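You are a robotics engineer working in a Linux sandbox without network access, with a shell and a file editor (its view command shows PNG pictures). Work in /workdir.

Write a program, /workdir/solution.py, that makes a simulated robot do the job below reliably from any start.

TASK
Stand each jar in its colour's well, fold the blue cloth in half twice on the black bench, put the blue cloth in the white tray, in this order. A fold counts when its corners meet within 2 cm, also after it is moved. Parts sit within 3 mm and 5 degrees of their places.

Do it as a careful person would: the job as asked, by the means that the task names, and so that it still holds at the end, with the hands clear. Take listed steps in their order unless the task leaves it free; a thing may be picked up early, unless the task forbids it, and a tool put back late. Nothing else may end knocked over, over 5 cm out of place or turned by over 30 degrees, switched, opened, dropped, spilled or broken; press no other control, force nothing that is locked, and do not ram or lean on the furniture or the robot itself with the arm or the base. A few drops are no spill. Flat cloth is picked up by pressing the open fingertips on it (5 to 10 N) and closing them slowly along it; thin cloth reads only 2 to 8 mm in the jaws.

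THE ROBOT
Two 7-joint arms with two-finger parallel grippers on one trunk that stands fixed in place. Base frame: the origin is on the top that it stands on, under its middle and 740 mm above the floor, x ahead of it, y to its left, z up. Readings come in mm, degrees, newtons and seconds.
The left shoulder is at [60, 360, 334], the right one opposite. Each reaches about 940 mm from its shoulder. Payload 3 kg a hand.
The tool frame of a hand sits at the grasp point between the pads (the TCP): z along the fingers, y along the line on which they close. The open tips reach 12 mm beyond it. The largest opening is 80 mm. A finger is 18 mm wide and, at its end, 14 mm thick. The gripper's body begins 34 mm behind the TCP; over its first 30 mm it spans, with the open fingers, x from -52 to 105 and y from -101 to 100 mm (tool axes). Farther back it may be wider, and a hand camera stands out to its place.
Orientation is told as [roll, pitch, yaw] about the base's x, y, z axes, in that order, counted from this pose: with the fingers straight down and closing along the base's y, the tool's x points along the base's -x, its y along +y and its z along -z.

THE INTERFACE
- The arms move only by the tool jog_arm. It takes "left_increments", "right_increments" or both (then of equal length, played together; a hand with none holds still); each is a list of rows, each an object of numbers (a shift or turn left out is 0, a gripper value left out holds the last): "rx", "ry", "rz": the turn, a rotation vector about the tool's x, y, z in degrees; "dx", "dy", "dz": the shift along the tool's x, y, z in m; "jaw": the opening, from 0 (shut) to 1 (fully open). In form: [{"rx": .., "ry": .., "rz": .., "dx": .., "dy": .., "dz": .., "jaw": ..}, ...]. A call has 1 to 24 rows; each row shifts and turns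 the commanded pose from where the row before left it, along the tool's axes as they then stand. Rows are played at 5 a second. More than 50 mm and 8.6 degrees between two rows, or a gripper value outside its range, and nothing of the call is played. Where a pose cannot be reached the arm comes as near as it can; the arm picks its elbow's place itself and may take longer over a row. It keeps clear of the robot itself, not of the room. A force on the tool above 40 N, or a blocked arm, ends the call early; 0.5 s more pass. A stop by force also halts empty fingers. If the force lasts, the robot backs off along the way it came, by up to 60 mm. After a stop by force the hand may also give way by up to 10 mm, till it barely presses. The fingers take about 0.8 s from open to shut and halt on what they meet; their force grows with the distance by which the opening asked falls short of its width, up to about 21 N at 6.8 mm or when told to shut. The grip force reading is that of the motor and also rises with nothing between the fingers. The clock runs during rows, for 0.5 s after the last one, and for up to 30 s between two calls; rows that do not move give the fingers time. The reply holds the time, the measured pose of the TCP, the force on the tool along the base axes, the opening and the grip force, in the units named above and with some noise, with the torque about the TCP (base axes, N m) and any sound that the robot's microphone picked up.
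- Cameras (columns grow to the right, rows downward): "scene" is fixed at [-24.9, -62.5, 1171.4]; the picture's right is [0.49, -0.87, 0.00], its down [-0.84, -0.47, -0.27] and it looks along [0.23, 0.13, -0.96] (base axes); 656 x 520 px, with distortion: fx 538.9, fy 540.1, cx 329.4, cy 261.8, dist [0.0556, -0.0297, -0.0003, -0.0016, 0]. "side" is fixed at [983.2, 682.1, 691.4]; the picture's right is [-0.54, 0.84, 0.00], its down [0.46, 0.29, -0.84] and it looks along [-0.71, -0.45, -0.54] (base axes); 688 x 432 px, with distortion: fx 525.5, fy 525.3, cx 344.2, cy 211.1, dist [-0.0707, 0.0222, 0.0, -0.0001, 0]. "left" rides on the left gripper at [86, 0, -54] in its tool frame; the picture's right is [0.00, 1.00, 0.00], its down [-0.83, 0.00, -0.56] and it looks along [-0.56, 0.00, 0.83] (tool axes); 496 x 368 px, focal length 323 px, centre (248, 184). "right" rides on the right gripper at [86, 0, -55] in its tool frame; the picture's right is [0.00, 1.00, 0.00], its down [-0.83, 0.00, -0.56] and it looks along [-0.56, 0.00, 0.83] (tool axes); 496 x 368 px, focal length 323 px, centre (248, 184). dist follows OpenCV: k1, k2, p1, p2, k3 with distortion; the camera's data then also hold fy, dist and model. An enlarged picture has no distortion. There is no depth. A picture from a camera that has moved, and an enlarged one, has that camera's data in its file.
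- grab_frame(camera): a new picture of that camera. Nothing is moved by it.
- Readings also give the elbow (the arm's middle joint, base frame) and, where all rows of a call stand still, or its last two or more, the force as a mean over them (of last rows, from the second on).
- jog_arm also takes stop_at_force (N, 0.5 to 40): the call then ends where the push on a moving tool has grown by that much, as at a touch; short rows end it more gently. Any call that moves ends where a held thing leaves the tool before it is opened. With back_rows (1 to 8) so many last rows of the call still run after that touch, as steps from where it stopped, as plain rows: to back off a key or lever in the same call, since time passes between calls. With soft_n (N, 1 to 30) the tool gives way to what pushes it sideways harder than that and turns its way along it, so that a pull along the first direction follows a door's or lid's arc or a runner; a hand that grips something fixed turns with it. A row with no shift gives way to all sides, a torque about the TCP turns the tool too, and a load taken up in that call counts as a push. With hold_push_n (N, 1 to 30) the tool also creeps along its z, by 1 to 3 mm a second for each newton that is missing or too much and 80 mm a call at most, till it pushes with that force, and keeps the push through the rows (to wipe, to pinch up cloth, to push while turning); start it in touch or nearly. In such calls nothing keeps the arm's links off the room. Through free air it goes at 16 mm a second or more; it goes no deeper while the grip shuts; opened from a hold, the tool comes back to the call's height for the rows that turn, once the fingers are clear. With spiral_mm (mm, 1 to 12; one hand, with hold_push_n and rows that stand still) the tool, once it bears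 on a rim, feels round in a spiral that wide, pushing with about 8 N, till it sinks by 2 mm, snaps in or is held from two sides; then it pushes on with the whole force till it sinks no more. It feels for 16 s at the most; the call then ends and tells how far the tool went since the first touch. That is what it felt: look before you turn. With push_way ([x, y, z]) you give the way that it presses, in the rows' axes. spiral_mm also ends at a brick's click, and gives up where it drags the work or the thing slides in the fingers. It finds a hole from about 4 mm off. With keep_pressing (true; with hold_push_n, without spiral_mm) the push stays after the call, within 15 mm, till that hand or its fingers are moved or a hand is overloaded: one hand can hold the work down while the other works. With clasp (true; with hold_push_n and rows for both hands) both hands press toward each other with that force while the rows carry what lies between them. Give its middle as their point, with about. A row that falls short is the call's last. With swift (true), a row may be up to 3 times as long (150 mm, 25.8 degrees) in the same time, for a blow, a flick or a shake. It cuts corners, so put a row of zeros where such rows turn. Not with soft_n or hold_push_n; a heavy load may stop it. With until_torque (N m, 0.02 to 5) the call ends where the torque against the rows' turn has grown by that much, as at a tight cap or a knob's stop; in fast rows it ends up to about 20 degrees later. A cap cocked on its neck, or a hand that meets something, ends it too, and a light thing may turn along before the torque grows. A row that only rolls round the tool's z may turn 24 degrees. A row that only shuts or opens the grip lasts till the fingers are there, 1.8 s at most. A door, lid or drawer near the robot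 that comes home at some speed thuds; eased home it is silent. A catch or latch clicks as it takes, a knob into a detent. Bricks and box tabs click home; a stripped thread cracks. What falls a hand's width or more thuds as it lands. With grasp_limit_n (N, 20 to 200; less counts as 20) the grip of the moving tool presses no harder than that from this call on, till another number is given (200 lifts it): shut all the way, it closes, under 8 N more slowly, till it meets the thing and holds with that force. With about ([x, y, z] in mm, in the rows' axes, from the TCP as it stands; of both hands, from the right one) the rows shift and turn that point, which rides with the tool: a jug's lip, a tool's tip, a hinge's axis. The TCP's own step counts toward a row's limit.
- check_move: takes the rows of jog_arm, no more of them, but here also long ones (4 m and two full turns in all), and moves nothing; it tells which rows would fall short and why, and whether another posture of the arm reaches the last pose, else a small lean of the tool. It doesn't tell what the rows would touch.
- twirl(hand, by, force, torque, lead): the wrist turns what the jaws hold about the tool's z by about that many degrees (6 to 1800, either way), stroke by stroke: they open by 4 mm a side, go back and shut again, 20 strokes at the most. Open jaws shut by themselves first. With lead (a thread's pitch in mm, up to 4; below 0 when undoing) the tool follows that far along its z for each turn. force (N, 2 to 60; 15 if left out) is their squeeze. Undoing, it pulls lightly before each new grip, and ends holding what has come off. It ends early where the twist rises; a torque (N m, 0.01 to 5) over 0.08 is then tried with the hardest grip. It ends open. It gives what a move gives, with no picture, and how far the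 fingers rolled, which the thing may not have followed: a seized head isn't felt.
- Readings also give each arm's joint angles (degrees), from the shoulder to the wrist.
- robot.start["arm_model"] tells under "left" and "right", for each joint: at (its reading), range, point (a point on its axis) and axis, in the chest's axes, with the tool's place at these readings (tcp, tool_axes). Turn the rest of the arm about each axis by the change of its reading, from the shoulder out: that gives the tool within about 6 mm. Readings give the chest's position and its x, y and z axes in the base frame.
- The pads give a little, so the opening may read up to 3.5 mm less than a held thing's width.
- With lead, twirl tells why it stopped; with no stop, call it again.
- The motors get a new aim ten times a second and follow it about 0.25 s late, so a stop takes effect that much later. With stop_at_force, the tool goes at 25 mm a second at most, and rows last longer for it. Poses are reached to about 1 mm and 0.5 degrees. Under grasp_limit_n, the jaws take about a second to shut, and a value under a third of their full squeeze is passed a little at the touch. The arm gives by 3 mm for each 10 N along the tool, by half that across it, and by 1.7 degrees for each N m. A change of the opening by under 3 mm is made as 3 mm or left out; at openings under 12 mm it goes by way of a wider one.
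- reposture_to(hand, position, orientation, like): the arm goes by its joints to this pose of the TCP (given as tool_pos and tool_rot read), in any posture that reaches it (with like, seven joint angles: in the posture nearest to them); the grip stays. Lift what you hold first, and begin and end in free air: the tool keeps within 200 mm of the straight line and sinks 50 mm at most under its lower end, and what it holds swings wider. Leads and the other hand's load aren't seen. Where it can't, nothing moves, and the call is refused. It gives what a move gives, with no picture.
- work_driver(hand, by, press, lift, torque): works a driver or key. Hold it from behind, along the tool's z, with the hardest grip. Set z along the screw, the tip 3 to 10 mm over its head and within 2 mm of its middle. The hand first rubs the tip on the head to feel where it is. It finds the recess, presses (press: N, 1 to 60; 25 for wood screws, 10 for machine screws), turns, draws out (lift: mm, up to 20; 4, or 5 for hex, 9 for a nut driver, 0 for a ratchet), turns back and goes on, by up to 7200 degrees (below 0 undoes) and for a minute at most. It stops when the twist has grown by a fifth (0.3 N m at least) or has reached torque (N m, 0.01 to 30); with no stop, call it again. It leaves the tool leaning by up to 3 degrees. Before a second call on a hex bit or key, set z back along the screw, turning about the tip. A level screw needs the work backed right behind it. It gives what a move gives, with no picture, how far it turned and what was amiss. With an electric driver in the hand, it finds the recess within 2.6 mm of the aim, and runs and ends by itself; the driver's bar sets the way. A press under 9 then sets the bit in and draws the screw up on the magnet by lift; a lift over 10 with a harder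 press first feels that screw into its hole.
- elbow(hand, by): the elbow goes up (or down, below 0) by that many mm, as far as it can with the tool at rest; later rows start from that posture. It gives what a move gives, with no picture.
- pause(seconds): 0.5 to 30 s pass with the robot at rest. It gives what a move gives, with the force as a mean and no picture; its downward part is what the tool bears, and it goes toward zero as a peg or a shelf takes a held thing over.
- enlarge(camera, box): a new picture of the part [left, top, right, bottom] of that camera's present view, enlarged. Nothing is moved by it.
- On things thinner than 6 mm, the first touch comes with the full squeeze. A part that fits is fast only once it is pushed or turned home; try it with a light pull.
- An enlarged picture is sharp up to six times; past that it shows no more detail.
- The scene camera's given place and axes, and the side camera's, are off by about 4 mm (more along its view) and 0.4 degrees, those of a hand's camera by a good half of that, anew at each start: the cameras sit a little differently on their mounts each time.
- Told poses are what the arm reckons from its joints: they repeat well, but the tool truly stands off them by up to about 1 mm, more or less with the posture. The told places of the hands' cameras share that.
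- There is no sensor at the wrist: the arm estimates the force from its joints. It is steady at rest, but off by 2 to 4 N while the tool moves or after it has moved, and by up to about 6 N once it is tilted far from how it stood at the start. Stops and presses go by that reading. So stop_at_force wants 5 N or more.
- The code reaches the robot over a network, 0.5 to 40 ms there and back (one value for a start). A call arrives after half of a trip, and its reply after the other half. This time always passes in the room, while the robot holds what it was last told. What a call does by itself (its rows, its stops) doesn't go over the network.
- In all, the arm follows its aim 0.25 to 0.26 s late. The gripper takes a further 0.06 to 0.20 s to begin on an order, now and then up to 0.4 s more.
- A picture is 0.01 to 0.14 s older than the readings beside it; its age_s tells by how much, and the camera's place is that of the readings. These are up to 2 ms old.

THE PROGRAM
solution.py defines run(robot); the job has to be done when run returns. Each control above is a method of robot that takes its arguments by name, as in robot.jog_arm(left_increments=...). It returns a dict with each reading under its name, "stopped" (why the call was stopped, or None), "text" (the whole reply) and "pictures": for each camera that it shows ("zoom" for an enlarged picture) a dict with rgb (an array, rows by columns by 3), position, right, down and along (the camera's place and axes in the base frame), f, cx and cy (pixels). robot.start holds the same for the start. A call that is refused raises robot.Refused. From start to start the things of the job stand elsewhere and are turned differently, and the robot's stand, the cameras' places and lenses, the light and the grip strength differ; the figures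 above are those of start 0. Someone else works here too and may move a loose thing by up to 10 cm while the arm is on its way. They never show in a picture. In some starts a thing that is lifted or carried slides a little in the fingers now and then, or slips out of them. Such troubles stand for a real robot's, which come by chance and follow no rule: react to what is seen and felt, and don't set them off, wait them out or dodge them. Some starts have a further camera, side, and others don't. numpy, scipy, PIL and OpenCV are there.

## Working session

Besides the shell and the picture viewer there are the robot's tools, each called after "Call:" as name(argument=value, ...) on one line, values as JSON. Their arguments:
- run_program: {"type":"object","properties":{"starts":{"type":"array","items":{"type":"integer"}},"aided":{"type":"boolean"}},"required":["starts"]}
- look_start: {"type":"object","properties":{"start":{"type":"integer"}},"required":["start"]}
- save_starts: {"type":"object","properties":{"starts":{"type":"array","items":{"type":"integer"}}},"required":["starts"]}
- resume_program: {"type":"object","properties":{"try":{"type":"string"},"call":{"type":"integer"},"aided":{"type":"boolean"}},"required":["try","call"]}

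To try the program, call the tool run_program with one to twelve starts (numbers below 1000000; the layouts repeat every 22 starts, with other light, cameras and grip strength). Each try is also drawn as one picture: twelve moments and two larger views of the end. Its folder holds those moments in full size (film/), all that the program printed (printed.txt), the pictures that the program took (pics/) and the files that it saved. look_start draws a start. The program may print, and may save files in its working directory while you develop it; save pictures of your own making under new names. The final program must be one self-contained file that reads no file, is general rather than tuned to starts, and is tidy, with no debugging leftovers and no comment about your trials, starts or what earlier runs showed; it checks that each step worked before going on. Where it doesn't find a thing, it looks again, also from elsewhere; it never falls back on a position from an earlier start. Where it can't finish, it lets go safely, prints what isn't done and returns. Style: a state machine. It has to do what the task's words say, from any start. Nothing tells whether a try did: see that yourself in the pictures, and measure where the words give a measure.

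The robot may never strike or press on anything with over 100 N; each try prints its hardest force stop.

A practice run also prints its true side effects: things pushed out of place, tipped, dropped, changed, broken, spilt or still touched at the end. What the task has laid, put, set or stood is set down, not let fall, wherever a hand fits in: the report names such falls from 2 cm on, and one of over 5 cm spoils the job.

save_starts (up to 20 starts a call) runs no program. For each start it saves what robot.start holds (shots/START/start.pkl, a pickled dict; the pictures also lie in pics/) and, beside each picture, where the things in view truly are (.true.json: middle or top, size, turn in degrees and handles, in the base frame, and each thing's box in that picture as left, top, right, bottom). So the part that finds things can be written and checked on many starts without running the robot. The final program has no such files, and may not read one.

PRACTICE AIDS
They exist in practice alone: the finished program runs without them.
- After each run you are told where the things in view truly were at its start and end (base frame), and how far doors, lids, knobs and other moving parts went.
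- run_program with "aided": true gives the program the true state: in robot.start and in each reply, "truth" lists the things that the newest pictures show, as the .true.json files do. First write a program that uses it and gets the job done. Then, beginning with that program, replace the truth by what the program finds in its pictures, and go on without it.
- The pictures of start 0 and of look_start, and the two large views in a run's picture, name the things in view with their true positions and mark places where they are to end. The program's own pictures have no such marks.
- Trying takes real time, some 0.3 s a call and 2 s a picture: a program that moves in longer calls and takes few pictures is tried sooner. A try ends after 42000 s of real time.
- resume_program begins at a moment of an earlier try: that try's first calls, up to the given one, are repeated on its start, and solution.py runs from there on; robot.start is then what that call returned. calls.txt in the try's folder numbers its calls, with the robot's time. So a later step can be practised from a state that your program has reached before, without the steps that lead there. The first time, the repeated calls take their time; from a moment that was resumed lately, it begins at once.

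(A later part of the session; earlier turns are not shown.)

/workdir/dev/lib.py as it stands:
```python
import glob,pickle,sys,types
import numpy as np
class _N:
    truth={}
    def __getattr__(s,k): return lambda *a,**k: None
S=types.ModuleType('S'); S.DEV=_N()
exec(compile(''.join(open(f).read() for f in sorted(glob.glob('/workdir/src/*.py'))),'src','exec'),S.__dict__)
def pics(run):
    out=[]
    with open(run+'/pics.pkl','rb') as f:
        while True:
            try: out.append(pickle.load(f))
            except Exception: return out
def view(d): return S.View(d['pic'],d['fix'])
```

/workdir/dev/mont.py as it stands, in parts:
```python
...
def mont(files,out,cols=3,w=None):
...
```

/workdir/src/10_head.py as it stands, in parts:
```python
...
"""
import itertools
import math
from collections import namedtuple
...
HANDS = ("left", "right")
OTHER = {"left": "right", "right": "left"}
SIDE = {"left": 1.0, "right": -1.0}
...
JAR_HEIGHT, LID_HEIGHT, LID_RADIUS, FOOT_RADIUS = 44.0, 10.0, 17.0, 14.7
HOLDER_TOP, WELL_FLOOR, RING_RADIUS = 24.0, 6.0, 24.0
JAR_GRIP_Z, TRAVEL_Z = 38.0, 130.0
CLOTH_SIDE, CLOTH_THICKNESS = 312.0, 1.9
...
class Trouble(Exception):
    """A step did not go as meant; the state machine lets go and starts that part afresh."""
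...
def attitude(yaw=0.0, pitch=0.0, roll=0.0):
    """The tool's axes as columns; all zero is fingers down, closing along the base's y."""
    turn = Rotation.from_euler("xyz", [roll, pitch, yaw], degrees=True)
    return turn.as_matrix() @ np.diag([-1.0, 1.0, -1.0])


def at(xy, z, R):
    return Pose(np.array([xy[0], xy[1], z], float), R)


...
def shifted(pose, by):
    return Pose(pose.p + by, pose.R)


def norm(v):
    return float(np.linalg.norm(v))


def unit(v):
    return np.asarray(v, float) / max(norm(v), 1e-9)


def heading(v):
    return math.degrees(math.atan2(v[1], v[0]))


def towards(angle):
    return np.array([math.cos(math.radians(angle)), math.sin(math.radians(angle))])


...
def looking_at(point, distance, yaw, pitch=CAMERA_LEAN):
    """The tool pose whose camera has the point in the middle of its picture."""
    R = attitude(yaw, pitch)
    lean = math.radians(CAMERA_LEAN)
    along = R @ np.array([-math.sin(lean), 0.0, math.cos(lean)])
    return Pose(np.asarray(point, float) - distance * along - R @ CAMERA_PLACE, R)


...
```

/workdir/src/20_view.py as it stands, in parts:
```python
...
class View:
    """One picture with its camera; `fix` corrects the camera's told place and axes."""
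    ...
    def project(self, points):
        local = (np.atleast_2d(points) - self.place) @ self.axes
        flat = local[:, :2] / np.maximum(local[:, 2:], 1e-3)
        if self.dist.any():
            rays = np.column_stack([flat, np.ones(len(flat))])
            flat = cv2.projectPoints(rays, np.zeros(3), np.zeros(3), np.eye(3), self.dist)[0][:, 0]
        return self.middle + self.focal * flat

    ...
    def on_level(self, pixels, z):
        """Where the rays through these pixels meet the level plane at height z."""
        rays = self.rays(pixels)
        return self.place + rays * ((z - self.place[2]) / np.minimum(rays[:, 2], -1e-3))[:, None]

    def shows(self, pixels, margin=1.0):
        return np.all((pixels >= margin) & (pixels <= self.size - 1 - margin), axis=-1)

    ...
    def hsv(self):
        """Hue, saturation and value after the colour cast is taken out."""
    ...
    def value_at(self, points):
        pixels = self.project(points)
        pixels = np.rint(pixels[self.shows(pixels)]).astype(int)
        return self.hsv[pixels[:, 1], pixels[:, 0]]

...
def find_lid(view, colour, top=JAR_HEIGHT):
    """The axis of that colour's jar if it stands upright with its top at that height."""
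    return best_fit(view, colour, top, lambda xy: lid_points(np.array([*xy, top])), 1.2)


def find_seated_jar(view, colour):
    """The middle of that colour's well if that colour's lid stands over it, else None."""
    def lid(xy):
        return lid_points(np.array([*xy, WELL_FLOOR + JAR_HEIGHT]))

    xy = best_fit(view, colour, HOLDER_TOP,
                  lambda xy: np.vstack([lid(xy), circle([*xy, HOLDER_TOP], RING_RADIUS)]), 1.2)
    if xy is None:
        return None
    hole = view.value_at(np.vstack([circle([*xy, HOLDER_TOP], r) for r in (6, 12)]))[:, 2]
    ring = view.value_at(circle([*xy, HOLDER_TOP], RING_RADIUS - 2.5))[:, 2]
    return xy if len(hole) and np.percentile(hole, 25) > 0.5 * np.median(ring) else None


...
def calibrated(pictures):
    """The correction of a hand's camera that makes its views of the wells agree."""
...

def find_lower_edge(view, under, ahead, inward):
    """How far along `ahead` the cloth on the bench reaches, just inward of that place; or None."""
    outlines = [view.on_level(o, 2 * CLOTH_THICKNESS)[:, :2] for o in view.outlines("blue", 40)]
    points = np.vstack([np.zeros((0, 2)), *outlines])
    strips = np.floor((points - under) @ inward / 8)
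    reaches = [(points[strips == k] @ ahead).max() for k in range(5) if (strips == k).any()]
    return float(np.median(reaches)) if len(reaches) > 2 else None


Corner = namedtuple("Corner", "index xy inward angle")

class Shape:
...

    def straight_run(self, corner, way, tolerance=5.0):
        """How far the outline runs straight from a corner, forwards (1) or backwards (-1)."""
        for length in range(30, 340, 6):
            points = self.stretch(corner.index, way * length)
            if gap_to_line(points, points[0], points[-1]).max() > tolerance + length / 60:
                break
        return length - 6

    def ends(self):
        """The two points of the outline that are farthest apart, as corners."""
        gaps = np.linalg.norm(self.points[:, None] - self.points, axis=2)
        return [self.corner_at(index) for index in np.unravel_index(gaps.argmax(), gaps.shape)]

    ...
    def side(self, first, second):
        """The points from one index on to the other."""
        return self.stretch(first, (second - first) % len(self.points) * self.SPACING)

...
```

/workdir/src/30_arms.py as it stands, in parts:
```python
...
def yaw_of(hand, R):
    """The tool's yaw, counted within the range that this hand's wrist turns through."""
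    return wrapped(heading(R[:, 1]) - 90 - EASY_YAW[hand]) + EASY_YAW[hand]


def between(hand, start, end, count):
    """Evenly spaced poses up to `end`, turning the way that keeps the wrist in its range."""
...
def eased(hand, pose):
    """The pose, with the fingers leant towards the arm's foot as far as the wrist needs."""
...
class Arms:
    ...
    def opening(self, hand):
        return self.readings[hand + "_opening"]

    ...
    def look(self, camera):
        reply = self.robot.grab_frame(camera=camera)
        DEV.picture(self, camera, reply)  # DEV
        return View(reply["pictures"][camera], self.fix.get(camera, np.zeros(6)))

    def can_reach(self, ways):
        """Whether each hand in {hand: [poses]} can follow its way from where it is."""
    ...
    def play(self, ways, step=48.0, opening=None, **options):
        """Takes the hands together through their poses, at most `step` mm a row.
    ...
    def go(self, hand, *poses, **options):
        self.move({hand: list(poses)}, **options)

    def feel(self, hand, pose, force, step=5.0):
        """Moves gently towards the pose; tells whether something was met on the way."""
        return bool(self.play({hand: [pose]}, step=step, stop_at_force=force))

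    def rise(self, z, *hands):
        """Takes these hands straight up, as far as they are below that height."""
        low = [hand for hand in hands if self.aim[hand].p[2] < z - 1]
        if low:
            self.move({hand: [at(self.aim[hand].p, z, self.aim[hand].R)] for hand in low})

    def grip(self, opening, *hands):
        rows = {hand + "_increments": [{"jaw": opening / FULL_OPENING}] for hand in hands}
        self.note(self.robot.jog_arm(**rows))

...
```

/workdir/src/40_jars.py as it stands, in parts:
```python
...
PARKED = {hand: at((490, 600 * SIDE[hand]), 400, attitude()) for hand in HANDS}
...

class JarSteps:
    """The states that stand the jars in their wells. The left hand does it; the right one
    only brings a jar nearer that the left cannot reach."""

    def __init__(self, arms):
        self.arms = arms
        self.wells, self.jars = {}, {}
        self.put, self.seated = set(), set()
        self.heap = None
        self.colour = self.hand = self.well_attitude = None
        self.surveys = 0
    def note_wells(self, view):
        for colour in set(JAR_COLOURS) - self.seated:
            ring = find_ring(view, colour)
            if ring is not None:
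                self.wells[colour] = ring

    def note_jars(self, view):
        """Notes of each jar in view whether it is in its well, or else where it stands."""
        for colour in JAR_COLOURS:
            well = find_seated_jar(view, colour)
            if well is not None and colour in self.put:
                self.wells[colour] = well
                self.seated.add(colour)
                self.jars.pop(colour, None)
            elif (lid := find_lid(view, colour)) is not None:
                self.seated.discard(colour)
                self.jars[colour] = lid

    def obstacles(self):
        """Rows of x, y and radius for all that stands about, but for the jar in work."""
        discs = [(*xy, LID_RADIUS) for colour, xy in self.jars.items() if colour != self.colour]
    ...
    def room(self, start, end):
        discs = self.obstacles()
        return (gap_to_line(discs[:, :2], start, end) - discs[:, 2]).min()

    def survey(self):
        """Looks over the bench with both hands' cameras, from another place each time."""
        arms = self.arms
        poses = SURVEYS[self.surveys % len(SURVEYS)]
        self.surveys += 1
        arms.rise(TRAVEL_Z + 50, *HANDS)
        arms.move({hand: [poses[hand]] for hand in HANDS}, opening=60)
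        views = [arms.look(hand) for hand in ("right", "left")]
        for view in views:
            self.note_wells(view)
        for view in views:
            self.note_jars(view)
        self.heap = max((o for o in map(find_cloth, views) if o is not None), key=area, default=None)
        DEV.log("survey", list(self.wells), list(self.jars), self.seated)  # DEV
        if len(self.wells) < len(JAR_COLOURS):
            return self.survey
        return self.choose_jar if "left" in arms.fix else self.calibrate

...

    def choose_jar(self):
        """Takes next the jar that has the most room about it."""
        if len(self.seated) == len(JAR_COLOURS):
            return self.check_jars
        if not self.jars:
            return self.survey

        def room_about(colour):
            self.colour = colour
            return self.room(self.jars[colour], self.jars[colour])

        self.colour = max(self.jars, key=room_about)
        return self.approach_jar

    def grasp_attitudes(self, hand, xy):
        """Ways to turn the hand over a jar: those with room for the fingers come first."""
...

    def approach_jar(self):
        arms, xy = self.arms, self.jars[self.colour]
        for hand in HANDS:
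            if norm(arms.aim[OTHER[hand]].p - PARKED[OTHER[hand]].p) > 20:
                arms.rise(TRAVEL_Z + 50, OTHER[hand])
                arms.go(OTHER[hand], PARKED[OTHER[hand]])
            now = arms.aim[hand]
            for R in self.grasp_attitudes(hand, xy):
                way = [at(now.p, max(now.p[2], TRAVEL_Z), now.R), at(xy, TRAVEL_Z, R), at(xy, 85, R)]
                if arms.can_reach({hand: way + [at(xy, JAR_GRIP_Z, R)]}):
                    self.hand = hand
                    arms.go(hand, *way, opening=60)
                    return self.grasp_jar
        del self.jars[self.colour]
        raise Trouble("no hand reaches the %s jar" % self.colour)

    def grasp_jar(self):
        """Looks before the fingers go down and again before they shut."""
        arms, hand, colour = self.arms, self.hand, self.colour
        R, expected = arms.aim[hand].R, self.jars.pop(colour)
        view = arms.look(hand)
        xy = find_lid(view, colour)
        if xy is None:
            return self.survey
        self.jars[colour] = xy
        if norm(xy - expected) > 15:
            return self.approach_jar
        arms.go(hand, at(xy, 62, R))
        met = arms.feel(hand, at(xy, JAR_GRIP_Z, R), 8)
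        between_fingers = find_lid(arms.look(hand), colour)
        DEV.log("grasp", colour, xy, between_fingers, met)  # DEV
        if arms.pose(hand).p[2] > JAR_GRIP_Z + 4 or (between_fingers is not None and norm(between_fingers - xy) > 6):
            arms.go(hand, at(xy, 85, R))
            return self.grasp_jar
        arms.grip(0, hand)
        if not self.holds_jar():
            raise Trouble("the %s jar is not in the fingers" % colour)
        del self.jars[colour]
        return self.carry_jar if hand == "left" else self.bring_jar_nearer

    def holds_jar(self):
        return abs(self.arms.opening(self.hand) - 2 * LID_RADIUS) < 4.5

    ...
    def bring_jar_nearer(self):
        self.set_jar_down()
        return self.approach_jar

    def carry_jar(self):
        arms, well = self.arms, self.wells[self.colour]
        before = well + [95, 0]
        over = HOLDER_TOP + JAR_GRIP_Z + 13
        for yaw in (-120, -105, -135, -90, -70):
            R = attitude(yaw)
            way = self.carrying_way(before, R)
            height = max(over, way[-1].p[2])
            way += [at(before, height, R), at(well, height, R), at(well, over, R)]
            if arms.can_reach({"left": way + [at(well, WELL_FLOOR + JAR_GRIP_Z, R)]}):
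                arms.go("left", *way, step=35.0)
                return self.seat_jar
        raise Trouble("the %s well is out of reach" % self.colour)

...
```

View /workdir/view/m.png

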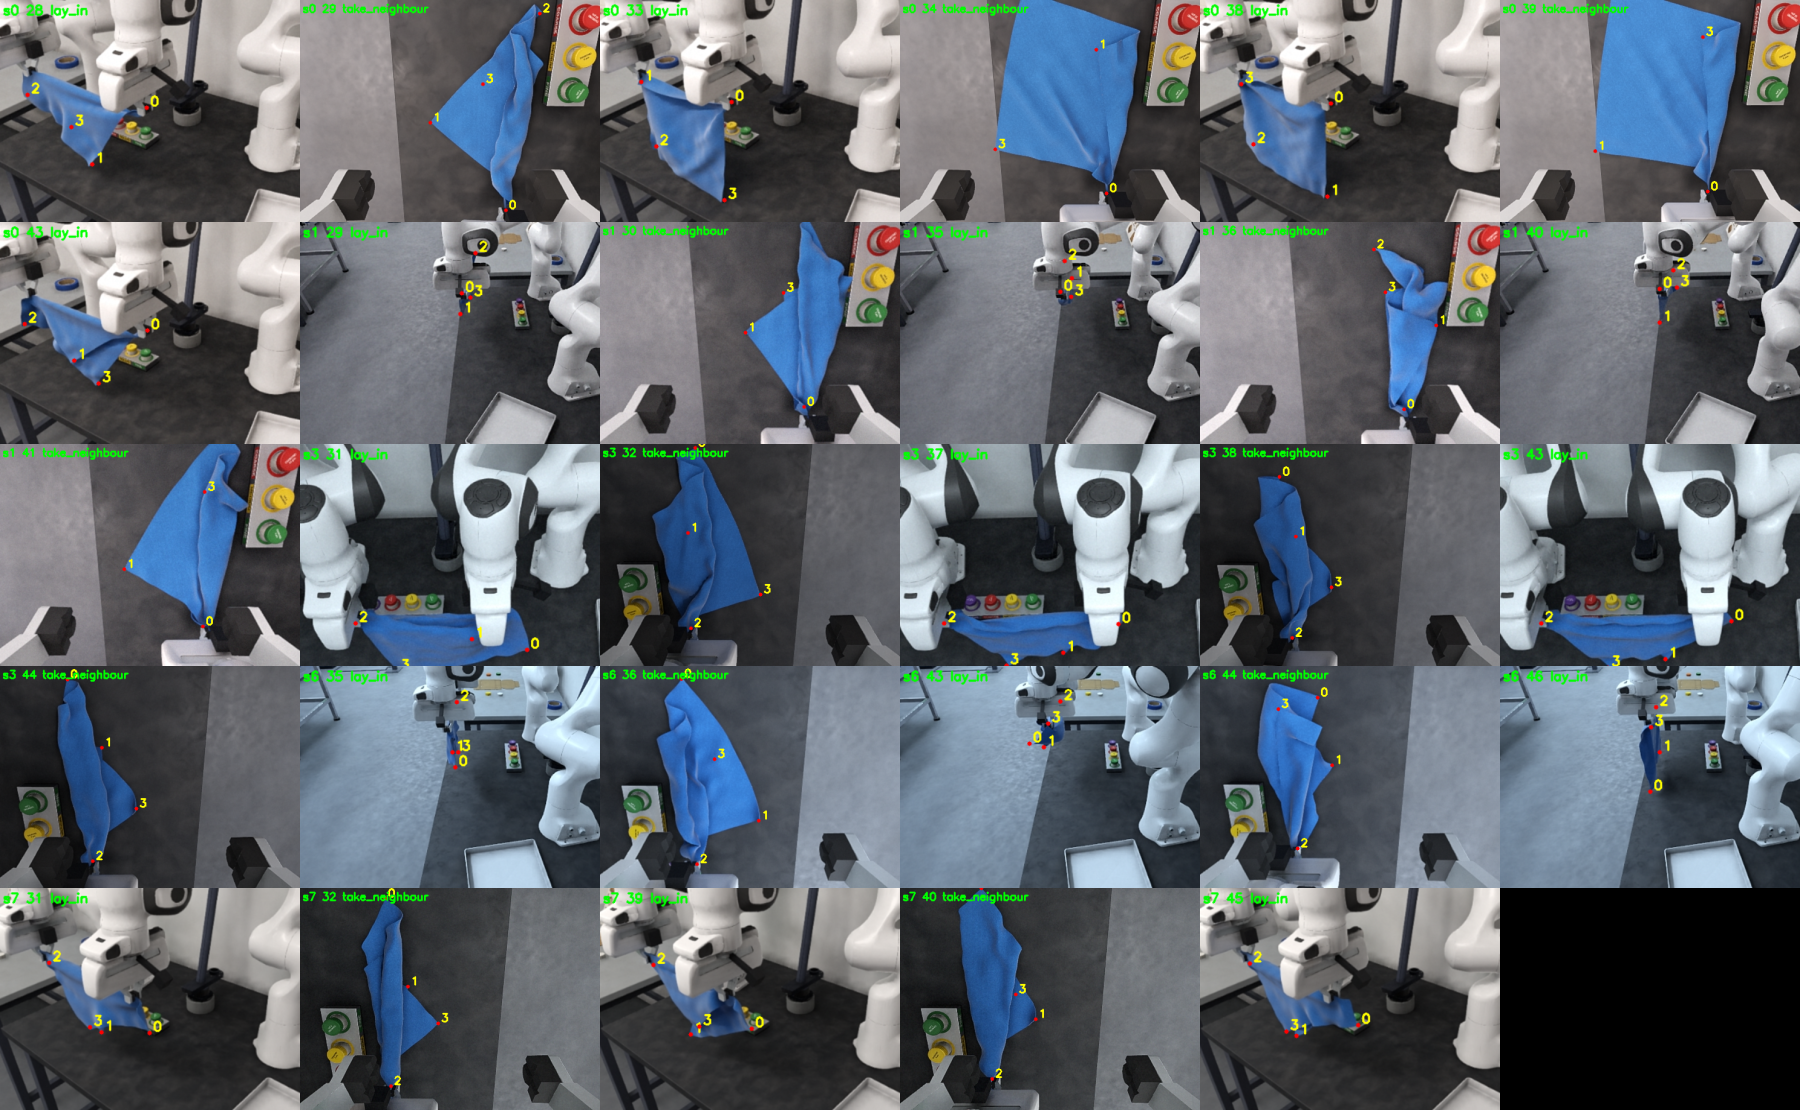

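```bash
cd /workdir && python3 dev/w2.py 031 6 300 5,8,9,10,11 first_fold:0:1:4:5,check_fold,look_again,second_fold:0:1:2:3,check_tray; for s in 5 8 9 10 11; do echo == $s; awk '/STATE take_front_edge/{f=1} f' runs/031_start$s/log.txt | grep -E '^(STATE|  pic.*\[\[|scooped|view)' | awk '/STATE (pick_up|recover)/{exit} 1' | cut -c1-125 | sed 's/, /,/g' | grep -v 'STATE\|^view' | awk '{k=$4; if(k!=p) print; p=k}' | tail -14; done
```

```text
== 5
  pic 34 left [[543,95,103],[243,94,106],[221,182,1],[514,180,1]] 106.0 0.55
  pic 36 left [[544,142,67],[243,141,70],[221,182,1],[514,180,1]] 70.0 0.52
  pic 38 left [[543,166,31],[243,168,34],[222,187,1],[514,180,1]] 34.0 0.52
  pic 40 left [[544,161,31],[243,170,34],[222,189,1],[514,180,1]] 34.0 0.52
  pic 42 left [[546,177,-3],[238,193,2],[220,188,1],[514,180,1]] 19.0 0.53
== 8
  pic 43 left [[535,211,11],[228,209,1],[230,98,105],[539,98,98]] 105.0 0.58
  pic 44 right [[535,211,11],[228,209,1],[230,98,105],[539,98,99]] 105.0 0.58
  pic 45 left [[535,211,11],[227,210,1],[231,168,69],[539,170,62]] 69.0 0.51
  pic 47 left [[535,214,10],[228,210,1],[230,191,32],[539,194,26]] 32.0 0.51
== 9
  pic 41 left [[544,92,103],[534,217,5],[225,201,1],[240,93,104]] 104.0 0.57
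  pic 43 left [[544,174,68],[534,219,4],[225,201,1],[240,160,68]] 68.0 0.5
  pic 44 right [[544,174,68],[534,219,4],[225,201,1],[240,160,69]] 69.0 0.5
  pic 45 left [[543,200,32],[535,222,4],[225,201,1],[240,188,33]] 33.0 0.51
  pic 46 right [[543,200,31],[535,222,4],[225,201,1],[240,188,33]] 33.0 0.51
  pic 47 left [[545,213,8],[535,222,1],[225,201,1],[234,201,7]] 16.0 0.52
== 10
  pic 40 left [[548,160,68],[538,204,-4],[233,189,3],[245,149,70]] 70.0 0.52
  pic 41 right [[549,160,68],[538,204,-4],[233,189,3],[245,149,70]] 70.0 0.52
  pic 42 left [[549,185,31],[538,204,-5],[232,190,6],[246,177,34]] 34.0 0.52
  pic 43 right [[549,185,31],[538,204,-5],[232,190,6],[246,176,34]] 34.0 0.52
  pic 44 left [[546,200,-6],[539,204,-5],[232,191,3],[238,200,3]] 12.0 0.53
scooped [2.7,2.7]
  pic 45 left [[403,191,110],[404,199,100],[522,185,1],[503,201,1]] 110.0 0.3
  pic 47 left [[476,193,75],[474,202,64],[523,185,1],[503,201,1]] 75.0 0.26
  pic 49 left [[504,193,45],[501,201,35],[530,182,1],[512,199,1]] 45.0 0.26
  pic 51 left [[511,193,44],[507,201,33],[535,179,0],[518,198,1]] 44.0 0.26
  pic 53 left [[537,190,3],[534,194,0],[538,178,0],[521,197,1]] 29.0 0.26
scooped [4.3]
  pic 56 left [[390,556,241],[395,561,235],[398,542,233],[414,537,204]] 241.0 0.12
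  pic 57 left [[390,556,8],[390,562,6],[396,541,5],[387,566,5]] 29.0 0.27
== 11
  pic 42 left [[552,95,103],[537,205,-3],[231,193,1],[248,95,107]] 107.0 0.57
  pic 44 left [[552,162,67],[537,205,-3],[231,193,1],[247,150,71]] 71.0 0.52
  pic 46 left [[552,187,30],[538,206,-3],[229,194,1],[247,178,35]] 35.0 0.52
  pic 47 right [[552,187,30],[538,206,-4],[229,194,1],[247,178,35]] 35.0 0.52
  pic 48 left [[550,200,-6],[539,206,-4],[229,193,1],[240,202,2]] 15.0 0.53
scooped [2.7,2.7]
  pic 49 left [[402,197,111],[403,202,95],[533,184,1],[469,198,1]] 111.0 0.3
  pic 51 left [[483,197,74],[480,202,59],[546,180,-2],[485,200,1]] 74.0 0.27
```

View /workdir/view/m.png

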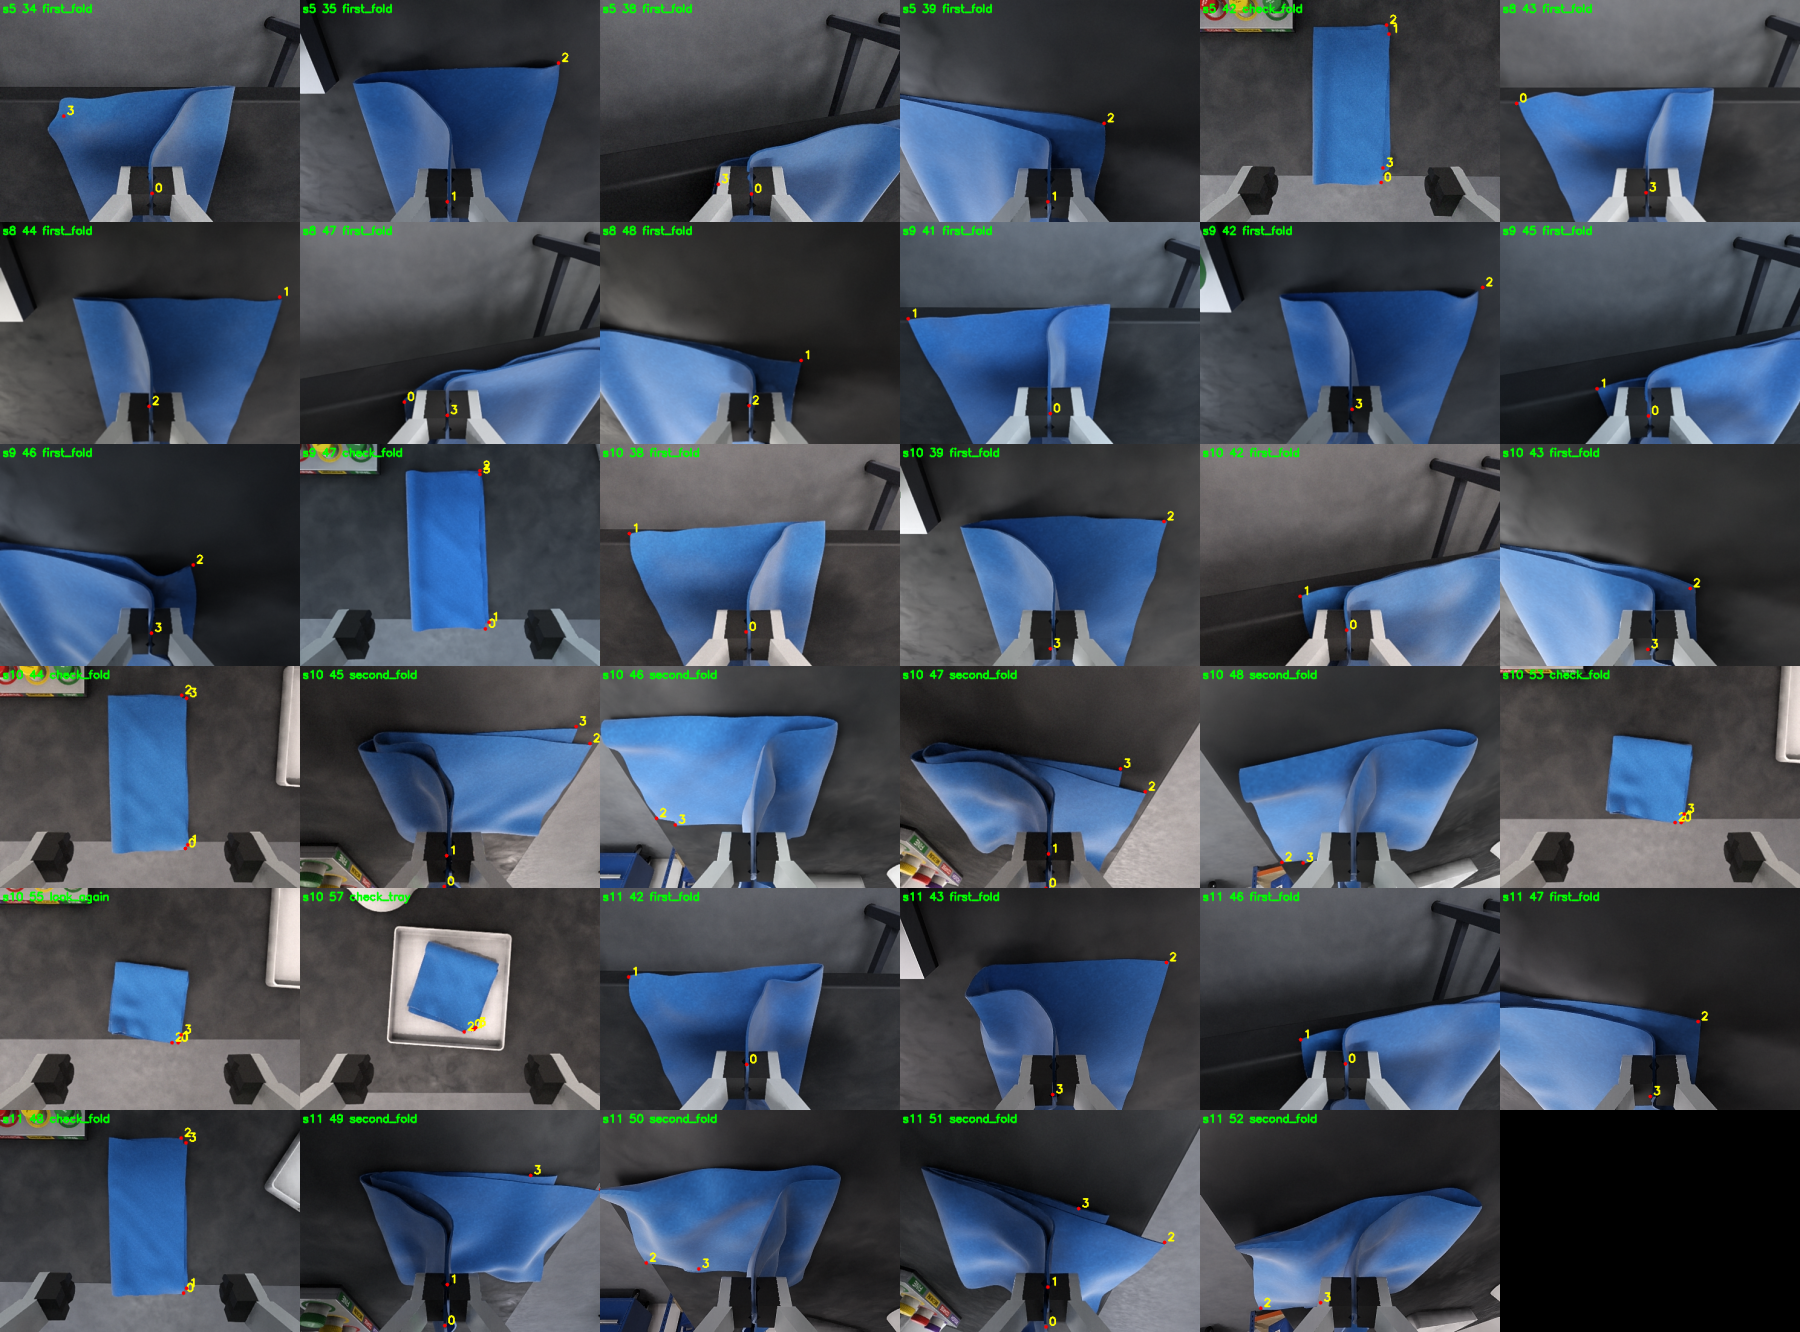

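```bash
cd /workdir && python3 - <<'EOF'
import sys; sys.path.insert(0,'dev')
from lib import *; import cv2; from mont import mont
ims=[]
for s,name in ((4,'rough'),(12,'fine')):
    P=pics(f'runs/031_start{s}'); n=0
    for k,p in list(enumerate(P))[-10:]:
        T=[t for t in p['truth'] or [] if name in t['name']]
        if not T: continue
        t=T[0]; v=view(p); c=v.project(np.array(t['centre']))[0].astype(int)
        if not v.shows(c,5): continue
        if n==0: print(t)
        im=cv2.copyMakeBorder(p['pic']['rgb'][...,::-1],50,50,50,50,0)[c[1]:c[1]+100,c[0]:c[0]+100]
        ims.append(cv2.resize(im,(300,300),interpolation=cv2.INTER_CUBIC)); n+=1
        if n>5: break
mont(ims,'view/m.png',6,240)
EOF
```

```text
{'name': 'rough paste jar', 'centre': [271.0, 49.0, 17.0], 'size': [34.0, 34.0, 44.0], 'yaw': -127.0, 'tilt': 88, 'foot_top_z': [-2.0, 35.0]}
{'name': 'fine paste jar', 'centre': [338.0, -52.0, 17.0], 'size': [34.0, 34.0, 44.0], 'yaw': -114.0, 'tilt': 88, 'foot_top_z': [-7.0, 41.0]}
```

View /workdir/view/m.png

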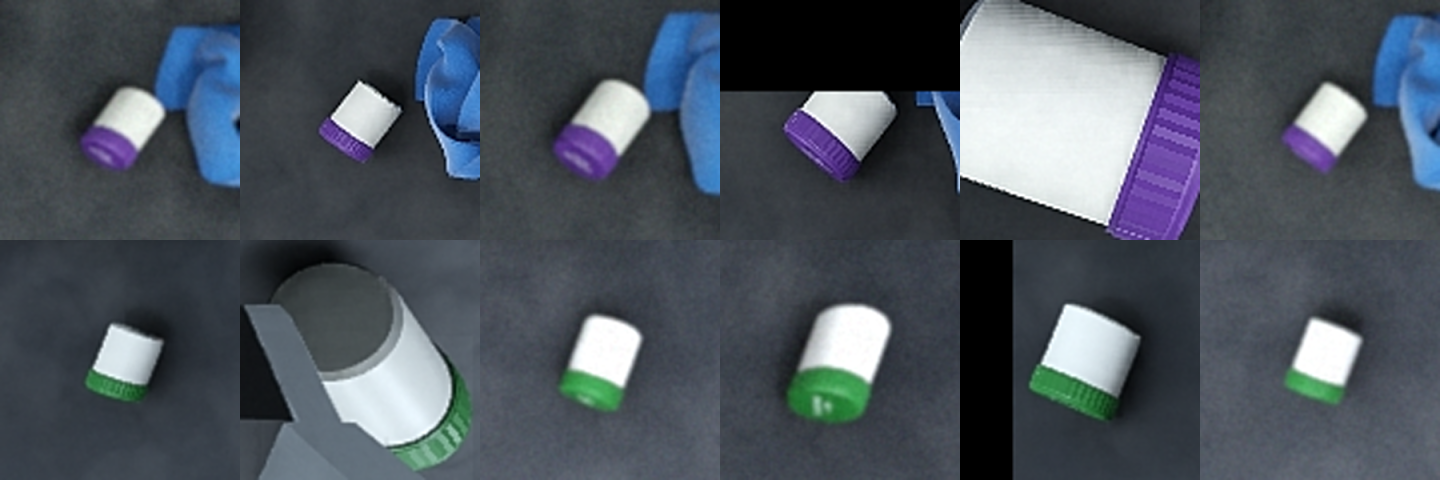

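```bash
cd /workdir && cp -r src dev/src_031 && python3 - <<'EOF'
def sub(s,a,b,n=1):
    assert a in s, a
    return s.replace(a,b,n)
# ---------------- vision
p='src/20_view.py'; s=open(p).read()
s=sub(s,'''def find_seated_jar(''','''def find_lying_jar(view, colour):
    """The middle of that colour's lid and the heading from the jar's foot to it, or None: a jar
    on its side shows as a band of colour with a white body to one side."""
    body, flanks = (np.array([(back, way * aside) for back in range(10, 35, 4) for aside in asides
                              for way in (1, -1)]) for asides in ((3, 8, 13), (20, 24)))
    best, least = None, 0.55
    for outline in view.outlines(colour):
        centre, sides, _ = cv2.minAreaRect(np.float32(view.on_level(outline, LID_RADIUS)[:, :2]))
        if not 28 < max(sides) < 48:
            continue

        def whiteness(marks, angle):
            xy = centre - marks @ np.array([towards(angle), towards(angle + 90)])
            _, saturation, value = view.value_at(np.insert(xy, 2, LID_RADIUS, axis=1)).T
            return np.sum((saturation < 0.25) & (value > 0.6 * np.percentile(view.hsv[::4, ::4, 2], 99.8))) / len(xy)

        angles = np.arange(0.0, 360.0, 4.0)
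        scores = np.array([whiteness(body, a) - 0.7 * whiteness(flanks, a) for a in angles])
        if scores.max() > least:
            least = scores.max()
            best = np.array(centre), heading(sum(map(towards, angles[scores > least - 0.1])))
    return best


def find_seated_jar(''')
a=s.index("def find_lower_edge("); b=s.index("Corner = namedtuple")
s=s[:a]+'''def find_lower_corner(view, near, outward, z):
    """The corner of the cloth on the bench that lies near that place and points that way, given
    as the signs of x and y; None if it is not seen."""
    outlines = [view.on_level(o, z)[:, :2] for o in view.outlines("blue", 40)]
    points = (np.vstack([np.zeros((0, 2)), *outlines]) - near) * outward
    points = points[np.abs(points).max(1) < 70]
    if len(points) < 30:
        return None
    tip = points[points.sum(1).argmax()]
    reaches = []
    for axis in (0, 1):
        strips = np.floor((tip - points)[:, 1 - axis] / 6)
        reaches.append([points[strips == k, axis].max() for k in range(5) if (strips == k).any()])
    return near + outward * np.array([np.median(r) for r in reaches]) if min(map(len, reaches)) > 2 else None


'''+s[b:]
a=s.index("    def straight_run("); b=s.index("    def ends(")
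s=s[:a]+s[b:]
open(p,'w').write(s)

p='src/10_head.py'; s=open(p).read()
s=sub(s,"import itertools\n","")
open(p,'w').write(s)

# ---------------- jars
p='src/40_jars.py'; s=open(p).read()
s=sub(s,'''            elif (lid := find_lid(view, colour)) is not None:
                self.seated.discard(colour)
                self.jars[colour] = lid
''','''            elif (lid := find_lid(view, colour)) is not None:
                self.seated.discard(colour)
                self.jars[colour] = lid
            elif colour not in self.seated and (lying := find_lying_jar(view, colour)):
                self.jars.setdefault(colour, lying[0])
''')
a=s.index('        return self.choose_jar if "left" in arms.fix'); b=s.index("    def choose_jar(")
s=s[:a]+'''        return self.calibrate

    def calibrate(self):
        """Views the wells from several sides to learn how each hand's camera truly sits."""
        arms = self.arms
        middle = np.append(np.mean(list(self.wells.values()), 0), HOLDER_TOP)
        for hand in [hand for hand in ("right", "left") if hand not in arms.fix]:
            self.park(OTHER[hand])
            pictures = []
            for yaw, pitch, distance in CALIBRATION_VIEWS[hand]:
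                pose = eased(hand, looking_at(middle, distance, yaw, pitch))
                if arms.can_reach({hand: [pose]}) and not arms.play({hand: [pose]}):
                    pictures.append(arms.look(hand).picture)
                if len(pictures) > 3 and (fix := calibrated(pictures)) is not None:
                    arms.fix[hand] = fix
                    DEV.log("fix", hand, fix, len(pictures))  # DEV
                    for picture in pictures:
                        self.note_wells(View(picture, fix))
                    break
        return self.choose_jar if "left" in arms.fix else self.survey

    def park(self, hand):
        if norm(self.arms.aim[hand].p - PARKED[hand].p) > 20:
            self.arms.rise(TRAVEL_Z + 50, hand)
            self.arms.go(hand, PARKED[hand])

'''+s[b:]
s=sub(s,'''

class JarSteps:''','''CALIBRATION_VIEWS = {  # yaw, pitch and distance
    "left": ((-10, 34, 450), (-30, 10, 180), (-130, 15, 180), (-140, 15, 380), (-80, 30, 260), (-100, 0, 220)),
    "right": ((10, 34, 450), (10, 25, 190), (-60, 25, 200), (-60, 34, 380), (50, 20, 260), (0, 10, 240))}


class JarSteps:''')
a=s.index("    def approach_jar("); b=s.index("    def grasp_jar(")
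s=s[:a]+'''    def come_over(self, xy, z, attitudes):
        """Brings over that place the first hand that can go down to z there in one of
        attitudes(hand); tells whether there is one."""
        arms = self.arms
        for hand in HANDS:
            self.park(OTHER[hand])
            now = arms.aim[hand]
            for R in attitudes(hand):
                way = [at(now.p, max(now.p[2], TRAVEL_Z), now.R), at(xy, TRAVEL_Z, R), at(xy, 85, R)]
                if arms.can_reach({hand: way + [at(xy, z, R)]}):
                    self.hand = hand
                    arms.go(hand, *way, opening=60)
                    return True
        return False

    def approach_jar(self):
        xy = self.jars[self.colour]
        if not self.come_over(xy, JAR_GRIP_Z, lambda hand: self.grasp_attitudes(hand, xy)):
            del self.jars[self.colour]
            raise Trouble("no hand reaches the %s jar" % self.colour)
        return self.grasp_jar

'''+s[b:]
s=sub(s,'''        if xy is None:
            return self.survey
        self.jars[colour] = xy
''','''        if xy is None:
            arms.go(hand, eased(hand, looking_at([*expected, LID_RADIUS], 260, yaw_of(hand, R), 25)))
            return self.grasp_lying_jar
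        self.jars[colour] = xy
''')
a=s.index("    def holds_jar("); b=s.index("    def carry_jar(")
s=s[:a]+'''    def grasp_lying_jar(self):
        """Takes a jar that lies on its side by the lid. Where there is room the hand leans over
        the lid's top, so that it can turn the jar upright."""
        arms, colour = self.arms, self.colour
        view = arms.look(self.hand)
        lying = find_lying_jar(view, colour)
        if lying is None or find_lid(view, colour) is not None:
            self.note_jars(view)
            return self.survey
        lid, axis = lying
        xy = lid - 4 * towards(axis)
        attitudes = [attitude(axis), attitude(axis + 180)]
        leaning = (self.room(lid + 50 * towards(axis), lid + 110 * towards(axis)) > 25
                   and self.come_over(xy, LYING_GRIP_Z, lambda hand: [attitude(axis + 180, -24)]))
        if not (leaning or self.come_over(xy, LYING_GRIP_Z, lambda hand: attitudes)):
            raise Trouble("no hand reaches the %s jar" % colour)
        hand, R = self.hand, arms.aim[self.hand].R
        lying = find_lying_jar(arms.look(hand), colour)
        DEV.log("lying", lid, axis, lying, leaning, hand)  # DEV
        if lying is None or norm(lying[0] - lid) > 12:
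            return self.survey
        arms.go(hand, at(xy, 52, R), opening=54)
        arms.feel(hand, at(xy, LYING_GRIP_Z, R), 8)
        arms.grip(0, hand)
        if not self.holds_jar():
            raise Trouble("the %s jar is not in the fingers" % colour)
        spot = max((np.array([450.0, y]) for y in range(-150, 251, 20)),
                   key=lambda spot: min(self.room(spot - [0, 70], spot + [0, 70]), 60) - 0.02 * norm(spot - xy))
        if leaning:
            self.set_jar_down(spot, attitude(0, 62), JAR_GRIP_Z - 3)
        else:
            self.set_jar_down(spot, attitude(-90 if R[:2, 0] @ towards(axis) > 0 else 90 * SIDE[hand] - 180), LYING_GRIP_Z)
        return self.approach_jar

    def holds_jar(self):
        return abs(self.arms.opening(self.hand) - 2 * LID_RADIUS) < 4.5

    def carrying_way(self, goal, R, z=JAR_GRIP_Z):
        """The way to a place with the jar in hand: round what stands about and just off the
        bench, or over it where there is no such way."""
        now = self.arms.aim[self.hand]
        start = now.p[:2]

        def clear(via):
            return min(self.room(start + min(norm(via - start), 20) * unit(via - start), via),
                       self.room(via, goal)) > 42

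        vias = [np.array([x, y], float) for x in range(290, 491, 25) for y in range(-350, 201, 25)]
        vias = [(start + goal) / 2] + sorted(vias, key=lambda via: norm(via - start) + norm(goal - via))
        via = next(filter(clear, vias), None)
        if via is None or now.p[2] > z + 25:
            return [at(start, z + 55, now.R), at(goal, z + 55, R)]
        halfway = between(self.hand, now, at(goal, z, R), 2)[0]
        return [at(start, z + 10, now.R), at(via, z + 10, halfway.R), at(goal, z + 10, R)]

    def set_jar_down(self, spot, R, z):
        """Sets the jar in hand down there by feel, and backs off along the fingers."""
        arms, hand = self.arms, self.hand
        arms.go(hand, *self.carrying_way(spot, R, max(z, JAR_GRIP_Z)), at(spot, z + 10, R), step=35.0)
        arms.feel(hand, at(spot, z - 0.5, R), 6, step=2.0)
        arms.grip(60, hand)
        arms.go(hand, shifted(arms.aim[hand], -45 * R[:, 2]))
        arms.rise(TRAVEL_Z, hand)
        self.jars[self.colour] = spot

    def bring_jar_nearer(self):
        """Stands the jar in hand on the nearest free spot that the left hand can come to."""
        now = self.arms.aim[self.hand]
        spots = [np.array([x, y], float) for x in range(290, 451, 20) for y in range(-150, 151, 20)]
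        spot = max(spots, key=lambda xy: min(self.room(xy, xy), 70) - 0.02 * norm(xy - now.p[:2]))
        self.set_jar_down(spot, now.R, JAR_GRIP_Z)
        return self.approach_jar

'''+s[b:]
s=sub(s,'''            self.set_jar_down()
''','''            self.bring_jar_nearer()
''')
open(p,'w').write(s)
p='src/10_head.py'; s=open(p).read()
s=sub(s,"JAR_GRIP_Z, TRAVEL_Z = 38.0, 130.0","JAR_GRIP_Z, LYING_GRIP_Z, TRAVEL_Z = 38.0, 18.5, 130.0")
open(p,'w').write(s)
EOF
python3 - <<'EOF'
import sys,time; sys.path.insert(0,'/workdir/dev')
from lib import *
COL={'rough':'purple','fine':'green','coarse':'red','medium':'yellow'}
for s,name in ((4,'rough'),(12,'fine')):
    P=pics(f'/workdir/runs/031_start{s}')
    for k,p in list(enumerate(P))[-12:]:
        T=[t for t in p['truth'] or [] if name in t['name']]
        if not T: continue
        v=view(p); t0=time.time(); r=S.find_lying_jar(v,COL[name]); dt=time.time()-t0
        print(s,k,np.round(v.place),T[0]['centre'],None if r is None else (np.round(r[0]-17*S.towards(r[1])),round(r[1])),S.find_lid(v,COL[name]) is not None,round(dt,2))
# false alarms
n=m=0
for d in glob.glob('/workdir/runs/031_start[0-35-9]'):
    for p in pics(d)[:22]:
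        v=view(p)
        for c in S.JAR_COLOURS:
            n+=1
            if S.find_lid(v,c) is None and (r:=S.find_lying_jar(v,c)): m+=1; print('false',d[-7:],c,np.round(r[0]),np.round(v.place))
print(n,m)
EOF
```

```text
4 62 [339.  58. 494.] [271.0, 49.0, 17.0] (array([275.,  51.]), -38) True 0.05
4 63 [334. 541. 492.] [271.0, 49.0, 17.0] None False 0.01
4 64 [ 226. -161.  139.] [271.0, 49.0, 17.0] None False 0.01
4 65 [ 359. -201.  533.] [271.0, 49.0, 17.0] (array([275.,  49.]), -38) False 0.05
4 66 [358. 258. 534.] [271.0, 49.0, 17.0] (array([271.,  48.]), -38) False 0.03
4 67 [ 399. -109.  453.] [271.0, 49.0, 17.0] (array([275.,  49.]), -38) False 0.06
4 68 [397. 419. 452.] [271.0, 49.0, 17.0] None False 0.01
4 69 [ 469. -257.  393.] [271.0, 49.0, 17.0] None True 0.03
4 70 [468. 203. 393.] [271.0, 49.0, 17.0] (array([269.,  50.]), -40) False 0.03
4 71 [320. 104. 138.] [271.0, 49.0, 17.0] (array([270.,  47.]), -36) False 0.03
4 72 [340.  60. 490.] [271.0, 49.0, 17.0] (array([275.,  50.]), -38) True 0.05
4 73 [340. 537. 494.] [271.0, 49.0, 17.0] None False 0.01
12 68 [341. 538. 492.] [338.0, -52.0, 17.0] None False 0.01
12 69 [ 360. -198.  532.] [338.0, -52.0, 17.0] (array([338., -52.]), -20) True 0.05
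12 70 [360. 258. 531.] [338.0, -52.0, 17.0] (array([339., -52.]), -20) False 0.07
12 71 [159.  36. 139.] [338.0, -52.0, 17.0] (array([361., -57.]), -8) False 0.03
12 72 [ 402. -109.  453.] [338.0, -52.0, 17.0] (array([338., -52.]), -20) False 0.05
12 73 [403. 417. 452.] [338.0, -52.0, 17.0] None False 0.01
12 74 [ 470. -258.  392.] [338.0, -52.0, 17.0] (array([338., -53.]), -20) False 0.03
12 75 [470. 202. 391.] [338.0, -52.0, 17.0] (array([336., -51.]), -20) False 0.03
12 76 [340.  60. 492.] [338.0, -52.0, 17.0] (array([339., -51.]), -22) False 0.05
12 77 [341. 537. 490.] [338.0, -52.0, 17.0] None False 0.01
12 78 [ 359. -198.  533.] [338.0, -52.0, 17.0] (array([338., -52.]), -20) True 0.05
12 79 [360. 262. 531.] [338.0, -52.0, 17.0] (array([340., -52.]), -22) False 0.05
false _start9 yellow [ 201. -113.] [394.  19. 140.]
false _start9 yellow [ 235. -101.] [237. -78. 129.]
false _start9 purple [ 210. -209.] [237. -78. 129.]
false _start9 yellow [209. -90.] [237.  43. 129.]
false _start9 green [206. -49.] [313. 132. 140.]
false _start5 yellow [ 236. -101.] [240. -75. 130.]
false _start5 purple [ 210. -206.] [240. -75. 130.]
false _start5 red [ 200. -170.] [407. -18. 141.]
false _start5 purple [ 178. -203.] [407. -18. 141.]
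false _start5 yellow [236. -93.] [240.  46. 131.]
false _start5 red [ 210. -148.] [240. -15. 131.]
false _start5 purple [ 213. -214.] [240. -15. 186.]
false _start0 yellow [236. -83.] [352.  13. 139.]
false _start0 red [ 175. -142.] [352.  13. 139.]
false _start0 purple [ 236. -196.] [352.  13. 139.]
false _start0 yellow [208. -86.] [238.  43. 130.]
false _start0 green [206. -44.] [327. 161. 140.]
false _start0 yellow [ 235. -102.] [237. -78. 129.]
false _start0 purple [ 209. -207.] [237. -78. 129.]
false _start0 purple [ 197. -225.] [ 280. -261.  140.]
false _start0 red [ 209. -149.] [238. -18. 130.]
false _start0 purple [ 211. -213.] [238. -16. 185.]
false _start6 yellow [327. -60.] [460.  47.  94.]
false _start6 yellow [197. -85.] [242. 158. 143.]
false _start6 red [ 336. -115.] [242. 158. 143.]
false _start6 yellow [209. -90.] [241.  47. 131.]
false _start6 green [198. -44.] [360.  -5. 142.]
false _start6 yellow [ 236. -102.] [239. -73. 131.]
false _start6 red [ 175. -139.] [383.  38. 141.]
false _start6 red [ 210. -150.] [241. -14. 131.]
false _start1 yellow [210. -90.] [239.  45. 128.]
false _start1 red [ 216. -159.] [239.  45. 128.]
false _start1 yellow [235. -98.] [241. -74. 128.]
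false _start1 red [ 235. -160.] [241. -74. 128.]
false _start1 purple [ 210. -208.] [241. -74. 128.]
false _start1 red [ 210. -150.] [239. -15. 128.]
false _start1 purple [ 216. -219.] [239. -15. 128.]
false _start7 red [ 210. -150.] [239. -13. 130.]
false _start7 yellow [ 206. -106.] [347. -37. 140.]
false _start7 red [ 238. -142.] [347. -37. 140.]
false _start7 purple [ 180. -200.] [347. -37. 140.]
false _start7 red [ 239. -133.] [353. -35.  93.]
false _start7 yellow [210. -89.] [239.  46. 131.]
false _start7 red [ 211. -154.] [240.  48. 185.]
false _start7 purple [ 210. -207.] [239. -73. 130.]
false _start3 red [ 197. -168.] [391. -16. 138.]
false _start3 red [ 202. -148.] [329.  71. 138.]
false _start3 yellow [209. -90.] [235.  45. 126.]
false _start3 red [ 215. -160.] [235.  45. 126.]
false _start8 yellow [236. -99.] [242. -74. 127.]
false _start8 red [ 236. -160.] [242. -74. 127.]
false _start8 purple [ 210. -209.] [242. -74. 127.]
false _start8 yellow [210. -89.] [242.  46. 128.]
false _start8 red [ 215. -157.] [242.  46. 128.]
false _start8 green [207. -45.] [331. 163. 138.]
false _start8 red [ 210. -149.] [242. -14. 128.]
false _start8 purple [ 216. -218.] [242. -14. 128.]
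false _start8 red [ 236. -150.] [244. -12. 127.]
704 58
```

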